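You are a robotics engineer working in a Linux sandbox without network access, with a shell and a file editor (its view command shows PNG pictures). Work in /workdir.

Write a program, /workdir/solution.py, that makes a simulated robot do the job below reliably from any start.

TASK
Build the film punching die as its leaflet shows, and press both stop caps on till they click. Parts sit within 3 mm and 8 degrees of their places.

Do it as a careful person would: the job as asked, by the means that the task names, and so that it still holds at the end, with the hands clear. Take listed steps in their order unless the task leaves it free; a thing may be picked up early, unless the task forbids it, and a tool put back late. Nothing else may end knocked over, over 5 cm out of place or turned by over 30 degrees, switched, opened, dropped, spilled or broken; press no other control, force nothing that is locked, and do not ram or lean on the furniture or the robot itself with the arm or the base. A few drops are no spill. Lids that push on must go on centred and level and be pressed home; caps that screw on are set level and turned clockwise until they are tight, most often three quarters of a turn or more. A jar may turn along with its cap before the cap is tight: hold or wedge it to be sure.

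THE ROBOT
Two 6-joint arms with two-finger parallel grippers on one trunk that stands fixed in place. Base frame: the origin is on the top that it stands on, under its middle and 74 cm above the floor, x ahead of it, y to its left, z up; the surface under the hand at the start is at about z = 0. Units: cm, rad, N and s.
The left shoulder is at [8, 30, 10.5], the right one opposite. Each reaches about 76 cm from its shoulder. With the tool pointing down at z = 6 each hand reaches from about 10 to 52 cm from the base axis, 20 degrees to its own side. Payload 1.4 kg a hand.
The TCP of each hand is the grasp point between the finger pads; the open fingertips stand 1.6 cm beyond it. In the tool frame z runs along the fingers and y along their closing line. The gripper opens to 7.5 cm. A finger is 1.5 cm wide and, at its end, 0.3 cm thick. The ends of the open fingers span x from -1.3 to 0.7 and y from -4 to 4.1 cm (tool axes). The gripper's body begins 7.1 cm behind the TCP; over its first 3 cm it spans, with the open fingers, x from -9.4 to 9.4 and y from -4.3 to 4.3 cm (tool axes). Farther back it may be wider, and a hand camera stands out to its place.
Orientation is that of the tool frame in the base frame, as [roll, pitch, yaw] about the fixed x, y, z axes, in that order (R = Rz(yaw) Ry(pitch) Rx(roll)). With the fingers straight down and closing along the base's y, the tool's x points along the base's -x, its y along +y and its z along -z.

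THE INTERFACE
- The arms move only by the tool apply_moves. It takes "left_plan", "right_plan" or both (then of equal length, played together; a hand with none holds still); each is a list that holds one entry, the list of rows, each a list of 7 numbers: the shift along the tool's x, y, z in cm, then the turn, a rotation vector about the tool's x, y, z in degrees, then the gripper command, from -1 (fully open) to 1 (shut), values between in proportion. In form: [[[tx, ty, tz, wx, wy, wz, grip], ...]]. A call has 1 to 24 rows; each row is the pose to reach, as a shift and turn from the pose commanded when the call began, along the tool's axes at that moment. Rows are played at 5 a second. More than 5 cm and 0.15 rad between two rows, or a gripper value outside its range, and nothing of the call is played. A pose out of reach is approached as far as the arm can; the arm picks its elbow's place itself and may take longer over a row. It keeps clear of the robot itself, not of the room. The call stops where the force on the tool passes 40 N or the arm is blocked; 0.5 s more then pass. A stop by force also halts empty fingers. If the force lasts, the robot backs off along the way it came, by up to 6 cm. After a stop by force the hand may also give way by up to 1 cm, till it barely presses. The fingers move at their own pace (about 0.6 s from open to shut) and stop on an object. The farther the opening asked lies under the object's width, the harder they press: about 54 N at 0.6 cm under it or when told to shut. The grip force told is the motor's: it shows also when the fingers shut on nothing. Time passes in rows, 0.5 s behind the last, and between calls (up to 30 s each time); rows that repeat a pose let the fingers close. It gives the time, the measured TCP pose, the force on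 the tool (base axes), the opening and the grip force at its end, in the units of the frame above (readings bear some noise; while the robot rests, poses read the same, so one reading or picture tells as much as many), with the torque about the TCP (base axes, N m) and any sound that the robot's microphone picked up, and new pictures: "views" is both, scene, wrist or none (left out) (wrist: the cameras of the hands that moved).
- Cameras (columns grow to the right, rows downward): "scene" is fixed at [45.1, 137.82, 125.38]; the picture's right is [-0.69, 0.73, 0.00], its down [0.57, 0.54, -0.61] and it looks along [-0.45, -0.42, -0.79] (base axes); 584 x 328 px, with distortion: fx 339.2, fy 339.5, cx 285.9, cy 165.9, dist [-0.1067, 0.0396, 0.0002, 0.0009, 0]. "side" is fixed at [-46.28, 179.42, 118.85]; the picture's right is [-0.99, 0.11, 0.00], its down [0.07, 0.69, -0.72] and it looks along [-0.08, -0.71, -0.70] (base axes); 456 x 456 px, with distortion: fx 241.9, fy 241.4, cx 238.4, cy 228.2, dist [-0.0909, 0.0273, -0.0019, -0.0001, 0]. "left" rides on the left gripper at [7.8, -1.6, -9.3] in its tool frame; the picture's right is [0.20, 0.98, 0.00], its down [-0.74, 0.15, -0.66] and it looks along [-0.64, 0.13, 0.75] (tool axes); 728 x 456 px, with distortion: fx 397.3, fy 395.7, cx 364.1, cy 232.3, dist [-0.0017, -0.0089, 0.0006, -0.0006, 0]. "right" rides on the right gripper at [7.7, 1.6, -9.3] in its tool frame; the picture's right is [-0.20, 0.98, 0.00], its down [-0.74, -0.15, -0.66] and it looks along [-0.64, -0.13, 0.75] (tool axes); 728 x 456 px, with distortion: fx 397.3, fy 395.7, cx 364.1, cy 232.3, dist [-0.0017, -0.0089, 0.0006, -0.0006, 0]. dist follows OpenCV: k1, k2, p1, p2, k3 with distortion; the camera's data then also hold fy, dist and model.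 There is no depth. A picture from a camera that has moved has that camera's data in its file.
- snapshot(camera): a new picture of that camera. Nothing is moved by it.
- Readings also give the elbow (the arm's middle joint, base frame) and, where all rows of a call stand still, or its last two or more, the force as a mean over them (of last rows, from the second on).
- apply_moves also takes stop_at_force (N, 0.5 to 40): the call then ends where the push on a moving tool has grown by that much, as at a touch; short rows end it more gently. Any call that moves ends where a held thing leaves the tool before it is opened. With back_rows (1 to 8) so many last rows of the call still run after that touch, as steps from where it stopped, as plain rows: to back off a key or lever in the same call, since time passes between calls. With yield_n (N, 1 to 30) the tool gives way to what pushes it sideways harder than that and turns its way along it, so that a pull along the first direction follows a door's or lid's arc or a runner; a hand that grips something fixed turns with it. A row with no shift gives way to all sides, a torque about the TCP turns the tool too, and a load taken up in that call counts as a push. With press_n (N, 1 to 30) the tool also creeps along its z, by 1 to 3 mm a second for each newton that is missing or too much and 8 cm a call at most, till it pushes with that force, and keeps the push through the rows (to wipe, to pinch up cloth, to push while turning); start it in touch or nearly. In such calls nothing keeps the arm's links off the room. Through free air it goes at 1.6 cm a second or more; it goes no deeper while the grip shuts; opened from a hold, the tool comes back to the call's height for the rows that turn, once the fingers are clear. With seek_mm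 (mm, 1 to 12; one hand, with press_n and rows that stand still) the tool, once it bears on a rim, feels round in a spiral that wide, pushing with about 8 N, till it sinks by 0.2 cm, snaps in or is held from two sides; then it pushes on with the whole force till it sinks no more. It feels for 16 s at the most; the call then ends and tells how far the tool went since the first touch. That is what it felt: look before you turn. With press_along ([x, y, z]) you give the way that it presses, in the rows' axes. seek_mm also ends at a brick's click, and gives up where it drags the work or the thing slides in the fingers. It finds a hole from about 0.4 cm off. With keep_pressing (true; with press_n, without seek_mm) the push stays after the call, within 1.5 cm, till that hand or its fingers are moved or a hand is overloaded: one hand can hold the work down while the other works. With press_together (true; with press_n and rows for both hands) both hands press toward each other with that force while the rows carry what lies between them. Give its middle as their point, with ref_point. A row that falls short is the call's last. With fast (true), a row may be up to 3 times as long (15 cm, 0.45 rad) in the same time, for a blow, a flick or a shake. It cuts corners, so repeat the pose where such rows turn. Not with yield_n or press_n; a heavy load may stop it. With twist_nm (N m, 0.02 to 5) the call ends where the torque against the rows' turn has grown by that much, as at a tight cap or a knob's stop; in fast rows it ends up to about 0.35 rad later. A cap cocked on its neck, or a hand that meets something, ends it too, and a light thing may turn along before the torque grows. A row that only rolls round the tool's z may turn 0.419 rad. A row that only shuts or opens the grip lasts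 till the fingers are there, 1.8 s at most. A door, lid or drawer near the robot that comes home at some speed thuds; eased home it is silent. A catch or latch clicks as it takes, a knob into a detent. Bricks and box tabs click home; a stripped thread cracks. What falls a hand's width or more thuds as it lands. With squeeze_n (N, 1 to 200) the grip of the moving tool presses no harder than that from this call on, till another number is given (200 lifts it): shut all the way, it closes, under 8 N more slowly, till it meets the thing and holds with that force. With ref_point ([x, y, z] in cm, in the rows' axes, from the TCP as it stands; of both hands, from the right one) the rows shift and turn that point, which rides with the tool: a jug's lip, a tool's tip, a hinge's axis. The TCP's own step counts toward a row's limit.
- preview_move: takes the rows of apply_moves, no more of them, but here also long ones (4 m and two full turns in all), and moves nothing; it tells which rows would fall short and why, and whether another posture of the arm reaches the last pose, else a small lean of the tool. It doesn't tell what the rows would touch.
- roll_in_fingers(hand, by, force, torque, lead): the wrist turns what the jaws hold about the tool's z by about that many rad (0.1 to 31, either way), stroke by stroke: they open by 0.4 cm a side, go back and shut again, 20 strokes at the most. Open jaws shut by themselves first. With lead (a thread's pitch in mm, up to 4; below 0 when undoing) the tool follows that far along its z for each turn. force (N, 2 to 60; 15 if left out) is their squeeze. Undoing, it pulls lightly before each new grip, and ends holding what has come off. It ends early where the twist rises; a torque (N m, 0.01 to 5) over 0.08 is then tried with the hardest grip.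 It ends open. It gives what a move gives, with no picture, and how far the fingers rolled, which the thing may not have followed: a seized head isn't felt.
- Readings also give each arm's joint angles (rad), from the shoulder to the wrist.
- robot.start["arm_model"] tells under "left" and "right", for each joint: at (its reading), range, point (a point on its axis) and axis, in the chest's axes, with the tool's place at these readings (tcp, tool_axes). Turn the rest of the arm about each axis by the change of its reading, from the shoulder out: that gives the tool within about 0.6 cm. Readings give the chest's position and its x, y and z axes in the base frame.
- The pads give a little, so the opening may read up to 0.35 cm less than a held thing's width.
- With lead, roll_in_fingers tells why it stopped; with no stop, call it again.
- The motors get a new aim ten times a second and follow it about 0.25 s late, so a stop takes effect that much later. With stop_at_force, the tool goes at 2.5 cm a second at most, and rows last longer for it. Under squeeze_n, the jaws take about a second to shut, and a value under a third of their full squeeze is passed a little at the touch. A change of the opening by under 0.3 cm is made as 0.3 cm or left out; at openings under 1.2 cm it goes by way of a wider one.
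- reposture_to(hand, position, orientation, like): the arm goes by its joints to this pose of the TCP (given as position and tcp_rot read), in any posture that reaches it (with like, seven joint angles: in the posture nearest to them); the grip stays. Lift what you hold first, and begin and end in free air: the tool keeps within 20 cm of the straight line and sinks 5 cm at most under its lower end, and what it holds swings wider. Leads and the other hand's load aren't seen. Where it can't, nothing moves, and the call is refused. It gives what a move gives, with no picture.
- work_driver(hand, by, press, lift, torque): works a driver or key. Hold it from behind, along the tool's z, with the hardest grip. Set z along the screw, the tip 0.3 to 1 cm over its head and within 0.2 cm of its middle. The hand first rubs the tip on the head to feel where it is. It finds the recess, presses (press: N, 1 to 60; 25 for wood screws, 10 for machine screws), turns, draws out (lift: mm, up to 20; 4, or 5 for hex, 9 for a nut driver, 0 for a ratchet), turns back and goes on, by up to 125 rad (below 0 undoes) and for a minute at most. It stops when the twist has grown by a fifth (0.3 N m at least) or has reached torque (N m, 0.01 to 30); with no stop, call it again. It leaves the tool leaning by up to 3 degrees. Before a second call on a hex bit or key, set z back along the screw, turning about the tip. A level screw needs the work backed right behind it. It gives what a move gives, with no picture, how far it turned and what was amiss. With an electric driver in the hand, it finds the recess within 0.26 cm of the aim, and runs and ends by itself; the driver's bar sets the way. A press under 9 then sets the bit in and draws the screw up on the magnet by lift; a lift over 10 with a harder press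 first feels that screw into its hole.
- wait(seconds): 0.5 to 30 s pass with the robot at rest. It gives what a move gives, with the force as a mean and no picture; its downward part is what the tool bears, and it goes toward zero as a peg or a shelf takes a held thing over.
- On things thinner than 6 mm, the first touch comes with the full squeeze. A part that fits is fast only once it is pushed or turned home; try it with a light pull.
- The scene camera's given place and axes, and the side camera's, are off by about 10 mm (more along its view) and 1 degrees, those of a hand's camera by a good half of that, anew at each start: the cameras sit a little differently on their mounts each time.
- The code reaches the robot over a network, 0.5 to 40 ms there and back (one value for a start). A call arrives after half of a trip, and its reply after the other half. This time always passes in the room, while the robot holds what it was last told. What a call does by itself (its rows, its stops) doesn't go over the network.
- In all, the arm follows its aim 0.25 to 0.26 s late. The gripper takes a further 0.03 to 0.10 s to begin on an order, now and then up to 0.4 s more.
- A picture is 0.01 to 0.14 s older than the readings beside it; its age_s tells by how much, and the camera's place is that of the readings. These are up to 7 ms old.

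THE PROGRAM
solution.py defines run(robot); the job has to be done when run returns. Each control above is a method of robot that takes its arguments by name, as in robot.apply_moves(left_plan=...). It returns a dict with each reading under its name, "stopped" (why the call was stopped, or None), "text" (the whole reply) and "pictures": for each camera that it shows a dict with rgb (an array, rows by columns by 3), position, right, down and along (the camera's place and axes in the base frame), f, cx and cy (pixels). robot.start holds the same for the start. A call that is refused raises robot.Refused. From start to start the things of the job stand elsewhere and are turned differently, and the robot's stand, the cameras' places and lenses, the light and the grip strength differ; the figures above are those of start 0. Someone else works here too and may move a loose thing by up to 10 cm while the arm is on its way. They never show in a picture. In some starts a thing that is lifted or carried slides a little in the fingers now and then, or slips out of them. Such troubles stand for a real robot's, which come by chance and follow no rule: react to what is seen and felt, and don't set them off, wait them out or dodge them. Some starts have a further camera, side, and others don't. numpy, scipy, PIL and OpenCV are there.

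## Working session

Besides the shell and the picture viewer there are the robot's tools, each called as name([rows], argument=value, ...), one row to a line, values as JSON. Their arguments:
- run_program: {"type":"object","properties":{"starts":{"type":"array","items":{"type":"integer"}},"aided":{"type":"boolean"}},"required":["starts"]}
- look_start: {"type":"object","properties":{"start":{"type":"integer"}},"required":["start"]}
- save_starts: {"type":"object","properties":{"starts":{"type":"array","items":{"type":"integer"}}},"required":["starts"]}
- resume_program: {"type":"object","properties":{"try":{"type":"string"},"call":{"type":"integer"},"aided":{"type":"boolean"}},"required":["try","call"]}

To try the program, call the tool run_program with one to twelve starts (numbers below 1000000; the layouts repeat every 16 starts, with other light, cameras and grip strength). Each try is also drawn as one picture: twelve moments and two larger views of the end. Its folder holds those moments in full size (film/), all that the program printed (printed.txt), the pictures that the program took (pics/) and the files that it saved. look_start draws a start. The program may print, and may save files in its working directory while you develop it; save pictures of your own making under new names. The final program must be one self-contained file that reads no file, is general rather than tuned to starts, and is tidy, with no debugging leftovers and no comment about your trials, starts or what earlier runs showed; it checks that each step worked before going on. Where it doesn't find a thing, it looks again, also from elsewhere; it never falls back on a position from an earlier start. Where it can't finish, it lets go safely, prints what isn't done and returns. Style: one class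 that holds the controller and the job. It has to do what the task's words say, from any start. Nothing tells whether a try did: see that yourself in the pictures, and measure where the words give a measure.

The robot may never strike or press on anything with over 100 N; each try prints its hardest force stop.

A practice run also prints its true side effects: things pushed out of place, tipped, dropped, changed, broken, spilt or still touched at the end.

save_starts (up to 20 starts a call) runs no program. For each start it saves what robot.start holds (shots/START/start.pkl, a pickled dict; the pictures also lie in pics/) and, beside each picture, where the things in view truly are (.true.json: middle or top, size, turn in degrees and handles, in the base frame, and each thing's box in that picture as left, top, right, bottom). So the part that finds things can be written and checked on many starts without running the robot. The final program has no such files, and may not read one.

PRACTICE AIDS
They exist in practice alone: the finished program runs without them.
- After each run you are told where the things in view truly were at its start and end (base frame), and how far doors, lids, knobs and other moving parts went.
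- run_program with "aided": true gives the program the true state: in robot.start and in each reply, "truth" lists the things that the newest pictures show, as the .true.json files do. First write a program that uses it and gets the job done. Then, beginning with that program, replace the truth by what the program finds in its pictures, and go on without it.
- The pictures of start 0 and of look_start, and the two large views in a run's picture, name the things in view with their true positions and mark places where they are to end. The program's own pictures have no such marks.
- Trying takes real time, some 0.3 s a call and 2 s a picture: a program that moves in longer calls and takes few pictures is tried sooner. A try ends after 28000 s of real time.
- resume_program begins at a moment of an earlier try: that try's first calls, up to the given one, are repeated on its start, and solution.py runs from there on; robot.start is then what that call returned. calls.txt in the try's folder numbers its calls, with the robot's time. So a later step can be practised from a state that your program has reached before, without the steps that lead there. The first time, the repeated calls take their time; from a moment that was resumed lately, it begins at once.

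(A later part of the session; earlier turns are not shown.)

```bash
cd /workdir; cat src/a_head.py src/d_grasps.py src/e_control.py
```

```text
"""Builds the film punching die: dowels, die plate, guide plate, punches, springs, top plate, caps.

All measuring is done with the hand cameras, by fitting the edges of part models to the pictures.
The same fits calibrate the arms, whose readings are some degrees off. Units: cm, rad, N.
"""
import re
from itertools import product
from types import SimpleNamespace as Bag

import cv2
import numpy as np
from numpy.linalg import inv
from scipy.optimize import least_squares
from scipy.spatial import ConvexHull
from scipy.spatial.transform import Rotation

HANDS = ("left", "right")
UP = np.array([0.0, 0.0, 1.0])
DEG = np.pi / 180


# ---------------------------------------------------------------- frames

def frame(turn=(0, 0, 0), place=(0, 0, 0)):
    """A 4 x 4 pose from a rotation vector or matrix and a position."""
    pose = np.eye(4)
    turn = np.asarray(turn, float)
    pose[:3, :3] = turn if turn.ndim == 2 else cv2.Rodrigues(turn)[0]
    pose[:3, 3] = place
    return pose


def flat(x, y, yaw=0.0, z=0.0):
    return frame((0, 0, yaw), (x, y, z))


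def shift(x=0.0, y=0.0, z=0.0):
    return frame(place=(x, y, z))


def carry(pose, points):
    return np.asarray(points) @ pose[:3, :3].T + pose[:3, 3]


def turn_of(matrix):
    return Rotation.from_matrix(matrix.reshape(-1, 3, 3)).as_rotvec().reshape(matrix.shape[:-1])


def twist(pose):
    """Position and rotation vector of one pose or of many."""
    return np.concatenate([pose[..., :3, 3], turn_of(pose[..., :3, :3])], -1)


def untwist(x):
    return frame(x[3:], x[:3])


def yaw_of(pose):
    return np.arctan2(pose[1, 0], pose[0, 0])


def norm(v):
    return np.linalg.norm(v, axis=-1)


def unit(v):
    return v / (norm(v)[..., None] + 1e-12)


# ---------------------------------------------------------------- grasps and seats

DOWN = frame((0, np.pi, 0))
OVER_PARTS = 4.7
# How far the hand leans about its closing line, the camera's side down. A fallen part is taken with the
# other side as far down as it goes, and set down a quarter turn further.
PITCHES = (0.0, 0.17, -0.17, 0.35, -0.35, 0.55, -0.55, -0.7)
RIGHTING_PITCH = -0.62
# How far from its middle a plate is taken to be turned over.
PLATE_END = 4.8


def grasps_of(name, height, squeeze=200, push=0, middle=0.0):
    """All ways to take a part from above, with the fingertips at a height over its foot. A lying one is
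    taken by its ends only where it has come to rest against something. An upturned plate is laid down by the other end."""
    kind = KINDS[name]
    size = np.ptp(kind.outline, axis=0)
    long, lying = size[0] > 7, kind.then == kind.part
    yaws = np.arange(0, 360, 180 if long or lying else 90 if kind.turns else 15) * DEG
    pitches, ahead = (PITCHES[:5] + (RIGHTING_PITCH,), -0.45) if kind.then else (PITCHES, 0.6)
    slides, mirror = ((-PLATE_END, PLATE_END), -1) if name in UPTURNED else ((0, -2.5, 2.5) if long else (0,), 1)
    ways = list(product(yaws, pitches, slides))
    yaw, pitch, slide = np.array(ways + list(product((np.pi / 2, -np.pi / 2), PITCHES[:3], (0, 0.45))) * lying).T
    endwise = np.abs(np.sin(yaw)) > 0.9
    poses = np.array([flat(x, 0, y, height + 0.75 * abs(np.sin(p))) @ shift(s + ahead * np.tan(p)) @ frame((0, -p, 0)) @ DOWN @ shift(z=-TOUCH)
                      for x, y, p, s in zip(middle * ~endwise, yaw, pitch, slide)])
    apart = (yaw[:, None] - yaw) * kind.turns / (2 * np.pi)
    alike = (pitch[:, None] == pitch) & (slide[:, None] == mirror * slide) & (np.abs(apart - np.rint(apart)) < 1e-6)
    costs = np.abs(pitch) * (3 + 3 * (pitch > 0) * (not long)) + 2.5 * (pitch < RIGHTING_PITCH) + 0.4 * np.abs(slide) + 4 * lying * endwise
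    return Bag(poses=poses, widths=np.where(endwise, *size), costs=costs, alike=alike, pitches=pitch, leans=np.abs(pitch),
               righting=(yaw == 0) & (pitch == RIGHTING_PITCH), height=height, squeeze=squeeze, push=push)


def righted(kind):
    """The pose of a fallen part that has been turned a quarter back. A low one is left leaning, to keep the camera off the bench."""
    lean = 10 * DEG if KINDS[kind.then].tall < 3.1 else 0
    pose = KINDS[kind.then].own @ inv(kind.own) @ frame((0, lean, 0))
    return shift(z=-carry(pose, kind.shape.corners)[:, 2].min()) @ pose


# For each part: the height of the fingertips over its foot, the squeeze, the push that takes it home, and where along x it is taken.
GRASPS = {name: grasps_of(name, *how) for name, *how in (
    ("dowel", RACK_TOP + 0.25, 200, 20), ("die plate", 0.15, 200, 12), ("guide plate", 0.15, 200, 12),
    ("pilot punch", SHANK + 0.35, 200, 12), ("square punch", SHANK + 0.35, 200, 12), ("window punch", SHANK + 0.35, 200, 12),
    ("spring", 1.8, 20, 10), ("top plate", 0.15, 200, 10), ("cap", 0.3, 40, 20),
    ("lying dowel", 0.1), ("lying spring", 0.4, 20), ("lying cap", 0.35, 40, 0, -0.5),
    ("lying pilot punch", 0.15, 200, 0, 0.45), ("lying square punch", 0.15, 200, 0, 0.45),
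    ("lying window punch", 0.6, 200, 0, 0.45), ("edgewise window punch", 0.6, 200, 0, 0.45),
    ("upturned cap", 0.3, 40), ("upturned pilot punch", 0.3), ("upturned square punch", 0.3), ("upturned window punch", 0.3),
    ("upturned die plate", 0.15, 10), ("upturned guide plate", 0.15, 10))}
HOVERS = grasps_of("spring", 0)
PLATE_SEAT = flat(0, 0, -np.pi / 2)
# The leaflet's steps: the part, its seat in the base's frame, and how far over the seat it meets its guide.
STEPS = (
    ("dowel", flat(0, DOWEL_Y, 0, 0.8), 1.4),
    ("dowel", flat(0, -DOWEL_Y, 0, 0.8), 1.4),
    ("die plate", PLATE_SEAT @ shift(z=BASE_TOP), 2.6),
    ("guide plate", PLATE_SEAT @ shift(z=BASE_TOP + 1.0), 1.6),
    ("pilot punch", PLATE_SEAT @ shift(*PILOT_AT, 4.0 - SHANK), SHANK),
    ("square punch", PLATE_SEAT @ shift(*SQUARE_AT, 4.0 - SHANK), SHANK),
    ("window punch", PLATE_SEAT @ shift(*WINDOW_AT, 4.0 - SHANK), SHANK),
    ("spring", flat(0, PILLAR_Y, 0, BASE_TOP), PILLAR_TOP - BASE_TOP),
    ("spring", flat(0, -PILLAR_Y, 0, BASE_TOP), PILLAR_TOP - BASE_TOP),
    ("top plate", PLATE_SEAT @ shift(z=6.0), PILLAR_TOP - 6.0),
    ("cap", flat(0, PILLAR_Y, 0, 7.3), PILLAR_TOP - 7.3),
    ("cap", flat(0, -PILLAR_Y, 0, 7.3), PILLAR_TOP - 7.3),
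)
PARTS = [name for name, _, _ in STEPS]


# ---------------------------------------------------------------- the controller and the job

HOME = np.array([0.0, -0.3, 1.62, 1.44, 1.57, 0.0])
TRAVEL = np.array([-0.1, 1.7, 1.44, 1.57])
# Views from above: the side that the camera looks to, and the arm's heading (inward is positive).
SWEEP = ((1, -0.2), (1, 0.4), (1, 0.85), (-1, 1.15), (-1, 0.6), (-1, 0.0))
OUTER_SWEEP = ((-1, -0.6), (-1, -1.2), (1, -1.5), (1, -0.85))
# How far each search for a part shifts the stations' headings.
VEERS = (0, 0, 0.25, -0.25, 0)
# How a dropped plate may lie: its roll, its pitch and the height of what is under its lowest edge.
LEANS = ([(roll, 0, 0) for roll in (0.3, -0.3, 0.55, -0.55)] + [(0, pitch, 0) for pitch in (0.2, -0.2, 0.4, -0.4)]
         + [(roll, pitch, z) for z in (2.5, 5.5) for roll, pitch in ((0, 0), (0.35, 0), (-0.35, 0), (0, 0.25), (0, -0.25))] + [(0, 0, 8.5)])
MARKS = ("base", "rack", "die plate", "guide plate", "top plate", *UPTURNED)
TIGHT, HEAVY = ("dowel", "cap"), ("die plate", "guide plate")
CARRY_HEIGHT, WORK_RADIUS = 6.5, 55
GOOD_FIT, FAIR_FIT = 0.75, 0.55
ROUNDS, TAPS = 18, 14
REGRASP_COST = 4.0
MOST_FORCE = 39


def overhead(side, heading):
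    return HOME + (heading, 0, 0, 0, -0.43 * side, 1.9 * side)


def grip_for(opening):
    return float(np.clip(1 - opening / 3.75, -1, 1))


def caught(off):
    """About how likely a guide's lead-in is to catch a part that comes down so far off its middle."""
    return np.exp(-0.5 * np.square(norm(off[..., :2]) / 0.1))


def rim_of(outline):
    """Points along an outline and in its middle, just over the bench."""
    rim = np.c_[outline, np.full(len(outline), 0.3)]
    return np.vstack([np.linspace(a, b, 1 + int(norm(b - a)), endpoint=False) for a, b in zip(rim, np.roll(rim, 1, 0))] + [[(0, 0, 0.3)]])


def least_fit(thing):
    """The share of its edges that a picture has to show. The long sides of a plate also fit where it is shifted lengthwise."""
    return {"top plate": 0.8, "guide plate": 0.7, "die plate": 0.62}.get(thing.kind.part, FAIR_FIT - 0.1 * bool(thing.kind.then))


def nearest_alike(name, pose, to):
    """Of the poses in which a thing looks the same, the one turned most like another."""
    turned = yaw_of(inv(pose) @ to)
    step = 2 * np.pi / KINDS[name].turns if KINDS[name].turns else 1e-9
    return pose @ flat(0, 0, np.rint(turned / step) * step)


class Setback(Exception):
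    """Something went amiss that a new attempt may mend."""


class DieBuilder:
    def __init__(self, robot):
        self.robot = robot
        self.arms = {hand: new_arm(robot.start, hand) for hand in HANDS}
        self.things, self.sightings, self.blanks, self.clicked, self.base = [], [], [], False, None
        self.random, self.whim = np.random.default_rng(0), 0.0
        self.read(robot.start)
        for hand, arm in self.arms.items():
            arm.hand, arm.aim, arm.grip, arm.held, arm.bench, arm.stations = hand, arm.joints, -1.0, None, None, {}
            arm.is_down = False
            arm.view = new_view(robot.start["pictures"][hand])
            arm.mount = inv(forward(arm, arm.joints)[0]) @ arm.view.given

    # ------------------------------------------------------------ moving

    def read(self, reply):
        self.reply = reply
        for sound in re.findall(r"snap|click|pop", " ".join(re.findall(r"heard.*", reply.get("text", "")))):
            self.clicked = sound != "pop"
        for hand, arm in self.arms.items():
            if hand + "_position" in reply:
                pose = frame(Rotation.from_euler("xyz", reply[hand + "_tcp_rot"]).as_matrix(), reply[hand + "_position"])
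                arm.joints = inverse(arm, pose, np.array(reply[hand + "_joint angles"])[JOINTS], arm.low - 0.1, arm.high + 0.1)[0]
                arm.opening, arm.force = reply[hand + "_gripper_width"], np.array(reply[hand + "_ft_force"])

    @staticmethod
    def rows(arm, path, grip):
        steps = twist(inv(forward(arm, arm.aim)[0]) @ forward(arm, np.array(path))[0])
        for before, turn in zip(steps[:, 3:], steps[1:, 3:]):
            turn -= 2 * np.pi * unit(turn) * (norm(turn - before) > np.pi)
        return {arm.hand + "_plan": [[[*map(float, step[:3]), *map(float, step[3:] / DEG), grip] for step in steps]]}

    def play(self, arm, path, **options):
        """Plays a list of joint angles, one a row. True if the arm was not stopped on the way."""
        for first in range(0, len(path), 24):
            part = path[first:first + 24]
            self.read(self.robot.apply_moves(**self.rows(arm, part, arm.grip), views="none", **options))
            stopped = self.reply["stopped"] or "out of reach" in self.reply["text"]
            arm.aim = arm.joints if stopped else part[-1]
            if arm.held and arm.opening < arm.width - 0.4:
                thing, arm.held = arm.held, None
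                thing.state, thing.pose = "lost", self.tool(arm) @ arm.hold
                raise Setback(f"the {thing.kind.part} slipped out of the fingers")
            if stopped:
                return False
        return True

    @staticmethod
    def swing(arm, start, end, pace=1.0):
        """Rows that turn the joints evenly from start to end, easing in and out."""
        poses = forward(arm, np.linspace(start, end, 21))[0]
        steps = twist(inv(poses[:-1]) @ poses[1:])
        count = int(20 * 1.3 * max(norm(steps[:, :3]).max() / 4.8, norm(steps[:, 3:]).max() / 0.145) / pace) + 1
        speed = np.minimum(1, np.minimum(np.arange(count) + 1, count - np.arange(count)) / (1 + min(3, count // 4)))
        return [start + (end - start) * part for part in np.cumsum(speed) / speed.sum()]

    @staticmethod
    def line(arm, start, end, step=1.5):
        """Rows that take the tool straight from start to end."""
        first, last = forward(arm, np.array([start, end]))[0]
        whole = twist(inv(first) @ last)
        parts = np.linspace(0, 1, int(max(norm(whole[:3]) / step, norm(whole[3:]) / 0.08)) + 2)[1:]
        poses = np.array([first @ untwist(whole * part) for part in parts])
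        return list(inverse(arm, poses, start + np.outer(parts, end - start), arm.low - 0.1, arm.high + 0.1)[0])

    def open_to(self, arm, opening, **options):
        arm.grip = grip_for(opening)
        self.play(arm, [arm.aim] * 4, **options)

    def tool(self, arm):
        return true_tool(arm, arm.joints)

    def move(self, arm, tool, step=1.0, **options):
        """Moves straight to a tool pose, allowing for how far the arm now rests from its aim."""
        aim = np.clip(arm.aim + joints_for(arm, tool, arm.joints)[0] - arm.joints, arm.low + 0.005, arm.high - 0.005)
        return self.play(arm, self.line(arm, arm.aim, aim, step) + [aim], **options)

    def settle(self, arm, tool, within=0.08, tries=3):
        """Moves warily to a tool pose and corrects till the readings agree with it. Friction may pass
        for a touch, so a hand that stays far off gets two firmer tries."""
        for k in range(tries + 2):
            self.move(arm, tool, 0.5, stop_at_force=15 if k < tries else 22)
            off = twist(inv(self.tool(arm)) @ tool)
            if norm(off[:3]) < within and norm(off[3:]) < within / 8 or k >= tries - 1 and norm(off[:3]) < 0.9:
                return
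        raise Setback("the hand does not get to its place")

    def press(self, arm, tool, force, slack=0.35):
        """Pushes down to a tool pose with a force. The joints' friction may pass for a touch, so it pushes again till the
        hand gets no further, and somewhat harder while the hand is more than the slack too high. True if it met something."""
        most = min(force + 10, MOST_FORCE)
        for _ in range(6):
            before, deep = self.tool(arm)[2, 3], shift(z=-1 - force / 4) @ tool
            if self.move(arm, deep, max(0.2, (before - deep[2, 3]) / 21), stop_at_force=force) or self.clicked:
                break
            if before - self.tool(arm)[2, 3] < 0.12:
                if self.tool(arm)[2, 3] < tool[2, 3] + slack or force >= most:
                    break
                force = min(force + 5, most)
        met = "force" in (self.reply["stopped"] or "")
        self.relax(arm)
        return met

    def slide(self, arm, step):
        """Takes the fingertips down till they just touch, and on by a level step. The wrist gives way, so it goes in legs."""
        self.press(arm, shift(z=-0.9) @ self.tool(arm), 8)
        end, way = shift(*step) @ self.tool(arm), unit(step)
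        for _ in range(8):
            rest = (end - self.tool(arm))[:3, 3] @ way
            if rest < 0.7 or not self.move(arm, shift(*way * min(3.5 - rest, 0)) @ end, 0.4, stop_at_force=20):
                break

    def relax(self, arm):
        """Takes off the pressure that is left where the aim lies far beyond the hand."""
        if norm(np.subtract(*forward(arm, np.array([arm.aim, arm.joints]))[0][:, :3, 3])) > 1.5:
            self.play(arm, self.line(arm, arm.aim, arm.joints))

    def lift(self, arm, rise):
        """Rises straight up."""
        tool = shift(z=rise) @ self.tool(arm)
        aim = np.clip(joints_for(arm, shift(z=0.4) @ tool, arm.joints)[0], arm.low + 0.005, arm.high - 0.005)
        path = self.line(arm, arm.aim, arm.joints) + self.line(arm, arm.joints, aim, 0.6) + [aim]
        if self.play(arm, path) and self.tool(arm)[2, 3] < tool[2, 3] - 0.2:
            self.move(arm, tool, 0.6)

    def make_way(self, arm):
        for other in self.arms.values():
            if other is not arm and abs(other.aim[0]) > 0.05:
                self.play(other, self.swing(other, other.aim, HOME))

    def come_down(self, arm, tool, rise):
        """To a rise over a tool pose, by way of the travel posture. A heavy plate is carried low instead, where there is room."""
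        self.make_way(arm)
        low = arm.is_down and arm.held and arm.held.name in HEAVY and self.low_way(arm, tool)
        if not low:
            self.go_up(arm)
        travel, overhead, near, _ = self.way_down(arm, tool, rise)
        arm.is_down = True
        if not self.play(arm, low or self.swing(arm, arm.aim, travel) + self.swing(arm, travel, overhead, 0.7) + self.swing(arm, overhead, near, 0.4) + [near]):
            raise Setback("the arm was stopped on its way")
        if low:
            self.settle(arm, shift(z=CARRY_HEIGHT - (tool @ arm.hold)[2, 3]) @ tool, 0.9, 1)
        self.move(arm, shift(z=rise) @ tool)

    def go_up(self, arm, rise=0.0):
        """Straight up by a rise, and on to the travel posture."""
        if arm.is_down:
            travel, overhead, _, _ = self.way_down(arm, self.tool(arm), rise)
            if rise and self.tool(arm)[2, 3] < 14:
                self.lift(arm, rise)
            arm.is_down = not self.play(arm, self.swing(arm, arm.aim, overhead, 0.4) + self.swing(arm, overhead, travel, 0.7))

    # ------------------------------------------------------------ looking

    def look(self, arm):
        """A picture of the resting hand's camera, with the place that the calibration gives it."""
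        view = new_view(self.robot.snapshot(camera=arm.hand)["pictures"][arm.hand])
        view.hand, view.joints, view.opening, view.labels = arm.hand, arm.joints, arm.opening, None
        view.riders = [(hand_shape(arm.opening + 0.6 * bool(arm.held)), np.eye(4))] + ([(arm.held.kind.shape, arm.hold)] if arm.held else [])
        self.settle_view(view)
        return view

    def settle_view(self, view):
        view.tool = true_tool(self.arms[view.hand], view.joints)
        view.camera = view.tool @ self.arms[view.hand].mount

    def labelled(self, view):
        if view.labels is None:
            arm = self.arms[view.hand]
            view.labels = colour_labels(view, arm.bench, [(shape, inv(arm.mount) @ pose) for shape, pose in view.riders])
        return view, view.camera

    def sight(self, view, movers, without=()):
        """What fit takes: these shapes in a view, with the hand and the other things in front of them."""
        riders = view.riders[:1] if any(t.state == "held" for t in without) else view.riders
        blockers = [(shape, view.tool @ pose) for shape, pose in riders]
        blockers += [(t.kind.shape, t.pose) for t in self.things if t.state not in ("held", "lost") and all(t is not other for other in without)
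                     and min(norm(t.pose[:2, 3] - pose[:2, 3]) for _, pose in movers) < 22]
        return view, view.camera, movers, blockers

    def fit_thing(self, view, name, pose, spread, without=()):
        found = fit([self.sight(view, [(KINDS[name].shape, pose)], without)], pose, np.array(spread))
        found.pose = found.move @ pose
        return found

    def named(self, name, state=None):
        return [t for t in self.things if t.kind.part == name and state in (None, t.state)]

    def add_thing(self, name, pose, state="loose"):
        self.things.append(Bag(name=name, kind=KINDS[name], pose=pose, state=state, mark=Bag(pose=pose), on=None, set_down=False, troubles=0))
        return self.things[-1]

    def note_sighting(self, view, thing, found):
        self.sightings.append(new_sighting(self.arms[view.hand], view, view.camera, thing.mark, found.pose, found.info))

    def recalibrate(self):
        """Fits the arms and marks anew; what sits on the base or the rack goes along with it."""
        calibrate(self.arms, self.sightings)
        for thing in self.things:
            if thing.name in MARKS and thing.state in ("fixed", "loose") and thing.mark:
                for rider in self.things:
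                    if rider.on is thing:
                        rider.pose = thing.mark.pose @ inv(thing.pose) @ rider.pose
                thing.pose = thing.mark.pose

    # ------------------------------------------------------------ the survey

    def sweep(self, arm, stations, first=True):
        """Pictures from above. The first ones are kept, and show the fingers open and shut in turn."""
        views = []
        for k, station in enumerate(stations):
            self.make_way(arm)
            arm.grip, goal = -1.0 if first and k % 2 == 0 else 1.0, overhead(*station)
            if self.play(arm, self.swing(arm, arm.aim, goal) + [goal] * 2):
                views.append(self.look(arm))
                views[-1].older = arm.stations.get(station)
                if first:
                    arm.stations[station] = views[-1]
        return views

    def find_mount(self, arm, views):
        """Finds where the camera sits on the hand from the outline of the fingers, open and shut."""
        mount = inv(forward(arm, views[0].joints)[0]) @ views[0].given
        sights = []
        for group in ([v for v in views if v.opening > 5], [v for v in views if v.opening < 5]):
            mean = Bag(lens=group[0].lens, rgb=np.mean([v.rgb for v in group], 0))
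            sights.append((mean, mount, [(finger_outline(np.mean([v.opening for v in group])), np.eye(4))], []))
        best = max((fit(sights, mount, np.array([0.7] * 3 + [0.6 * DEG] * 3), seed) for seed in range(3)), key=lambda found: found.share)
        arm.mount, arm.bench = inv(best.move) @ mount, bench_colour(views)

    def spot_mark(self, view, name):
        """The best fit of a large thing to a view, if it is a good one. A plate that was dropped may lie on something, or aslant."""
        kind, grid = KINDS[name], new_grid((0, view.camera[1, 3] - 36), (60, view.camera[1, 3] + 36), 0.4)
        patches = [(score, x, y, yaw, z) for z, glare in [(0, 0.55)] + [(0, 0), (3, 0), (6, 0)] * bool(self.base)
                   for score, x, y, yaw in find_outline(colour_map([self.labelled(view)], kind.colour, grid, kind.top + z, glare),
                                                        grid, kind.outline, kind.turns, 2, 0.85 if self.base else 1.05)]
        for stage in ([(patch, (0, 0, patch[4])) for patch in patches], product(sorted(patches)[-2:], LEANS * bool(self.base))):
            fits = []
            for ((_, x, y, yaw, z), (roll, pitch, floor)), flip in product(stage, (0, np.pi)[:3 - kind.turns]):
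                start = Bag(kind=kind, pose=flat(x, y, yaw + flip, z) @ frame((roll, pitch, 0)))
                self.slide_to(view, start, floor + z - carry(start.pose, kind.shape.corners)[:, 2].min())
                fits.append(self.fit_thing(view, name, start.pose, (0.5, 0.5, 1.2, 0.07, 0.06, 0.04), self.things))
            fits = [found for found in fits if found.share > GOOD_FIT + 0.03 and found.count > 90 and (not self.base or self.is_borne(kind, found.pose))]
            if fits:
                return max(fits, key=lambda found: found.share)
        return None

    def is_borne(self, kind, pose):
        """Whether a plate at a pose has the bench or a known thing under it, unlike one that a leaflet or an arm's foot seems to show."""
        foot = pose[:3, 3] * (1, 1, 0)
        on_bench = abs(carry(pose, kind.shape.corners)[:, 2].min()) < 1.5 and self.over_clutter(foot) > (-5 if pose[2, 2] > 0.99 else 0)
        return pose[2, 2] > 0.7 and self.is_near(foot) and (on_bench or pose[2, 3] > 0 and self.clearance(foot[None], None) < 2)

    def spot_marks(self, views, names=MARKS[:5]):
        """Seeks large things in each view by itself."""
        for view in views:
            self.settle_view(view)
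        spotted = [(self.spot_mark(view, name), view, name) for view, name in product(views, names)]
        for found, view, name in sorted((spot for spot in spotted if spot[0]), key=lambda spot: -spot[0].share):
            present = [t for t in self.things if t.state != "lost"]
            thing = next((t for t in present if t.name == name), None)
            pose = nearest_alike(name, found.pose, thing.pose if thing else np.eye(4))
            if any(t.kind.part == KINDS[name].part or t.name in MARKS and t.state == "loose" and norm(t.pose[:2, 3] - pose[:2, 3]) < 2.5
                   for t in present if t is not thing):
                continue
            if not thing and self.base and (pose[2, 3] > 0.8 or pose[2, 2] < np.cos(5 * DEG)):
                self.add_thing(name, pose).mark = None
                continue
            thing = thing or self.add_thing(name, flat(*pose[:2, 3], yaw_of(pose)), "fixed" if name in MARKS[:2] else "loose")
            if thing.mark and (not self.base or norm(pose[:3, 3] - thing.pose[:3, 3]) < 1.5):
                self.note_sighting(view, thing, self.fit_thing(view, name, pose, (0.05, 0.05, 0.1, 0.005, 0.005, 0.005), self.things))

    def measure_marks(self, view, slack=1.0):
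        """Notes where a view shows the large things whose places are known."""
        for thing in self.things:
            if thing.name in MARKS and thing.state in ("fixed", "loose") and thing.mark and norm(thing.pose[:2, 3] - view.camera[:2, 3]) < 45:
                found = self.fit_thing(view, thing.name, thing.pose, slack * np.array([0.3, 0.3, 0.3, 0.012, 0.012, 0.012]), [thing])
                if found.share > GOOD_FIT and found.count > 70:
                    self.note_sighting(view, thing, found)

    def bench_beyond(self, arm, station, views):
        """Whether the views show bench, or parts on it, under and beyond the place of the hand at a station."""
        place = forward(arm, overhead(*station))[0][:2, 3]
        place = place + 7 * unit(place - arm.points[0, :2])
        sights, grid = [self.labelled(view) for view in views], new_grid(place - 6, place + 6, 0.5)
        chart = np.max([colour_map(sights, colour, grid, 0) for colour in ("bench", "dark", "yellow", "red")], 0)
        return np.sum(chart > 0) > np.sum(chart < 0) / 3

    def survey(self, veer):
        """Looks over the bench with both hands and calibrates them on what they see."""
        views = {}
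        for arm in self.arms.values():
            self.play(arm, self.swing(arm, arm.aim, HOME))
        for hand, arm in self.arms.items():
            views[hand] = self.sweep(arm, [(side, min(heading + veer, 1.15)) for side, heading in SWEEP])
            if arm.bench is None:
                self.find_mount(arm, views[hand])
            self.spot_marks(views[hand])
        for hand, arm in self.arms.items():
            if any(np.sign(arm.points[0, 1]) * base.pose[1, 3] > 15 for base in self.named("base")):
                for station in OUTER_SWEEP:
                    if not self.bench_beyond(arm, station, views[hand]):
                        break
                    views[hand] += self.sweep(arm, [station])
                self.spot_marks(views[hand][len(SWEEP):])
        views = sum(views.values(), [])
        if self.sightings:
            self.recalibrate()
            self.sightings = []
            for view in views:
                self.settle_view(view)
                self.measure_marks(view, 1.5)
            self.recalibrate()
        for view in views:
            self.settle_view(view)
        return views

    # ------------------------------------------------------------ finding the parts

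    def candidates(self, name, views):
        """Places where the views show such a part standing free on the bench: (merit, pose)."""
        kind, sights, spotted, out = KINDS[name], [self.labelled(view) for view in views], [], []
        for view, camera in sights:
            grid = new_grid((0, camera[1, 3] - 33), (62, camera[1, 3] + 33), 0.15)
            chart = colour_map([(view, camera)], kind.colour, grid, kind.top)
            spotted += [Bag(view=view, score=score, pose=flat(*place)) for score, *place in find_outline(chart, grid, kind.outline, kind.turns, 6)]
        while spotted:
            best = max(spotted, key=lambda spot: spot.score)
            near = [norm(spot.pose[:2, 3] - best.pose[:2, 3]) < 1.5 for spot in spotted]
            group, spotted = ([spot for spot, close in zip(spotted, near) if close == side] for side in (True, False))
            top = carry(best.pose, [(0, 0, kind.top)])
            watchers = sum(in_sight(view, camera, top, self.sight(view, [(kind.shape, best.pose)])[3])[0]
                           and abs(top[0, 1] - camera[1, 3]) < 31 for view, camera in sights)
            support = sum(spot.score for spot in group) / max(watchers, len(group))
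            grid = new_grid(top[0, :2] - 14, top[0, :2] + 14, 0.4)
            around = carry(best.pose, np.c_[kind.outline + 1.5 * unit(kind.outline), np.zeros(len(kind.outline))])[None, :, :2]
            if support < 0.6 or sample(colour_map(sights, "bench", grid, 0.5), (around - grid.low) / grid.cell).mean() < -0.3:
                continue
            fits = [self.fit_thing(spot.view, name, spot.pose, (0.2, 0.2, 0.3, 0.004, 0.004, 0.08 if kind.turns else 1e-3)) for spot in group]
            weights = [1e-6 + found.count * found.share ** 4 for found in fits]
            place = np.average([found.pose[:2, 3] for found in fits], 0, weights)
            share = np.average([found.share for found in fits], weights=[1 + found.count for found in fits])
            out.append((support / 2 + share, flat(*place, yaw_of(fits[np.argmax(weights)].pose))))
        return out
```

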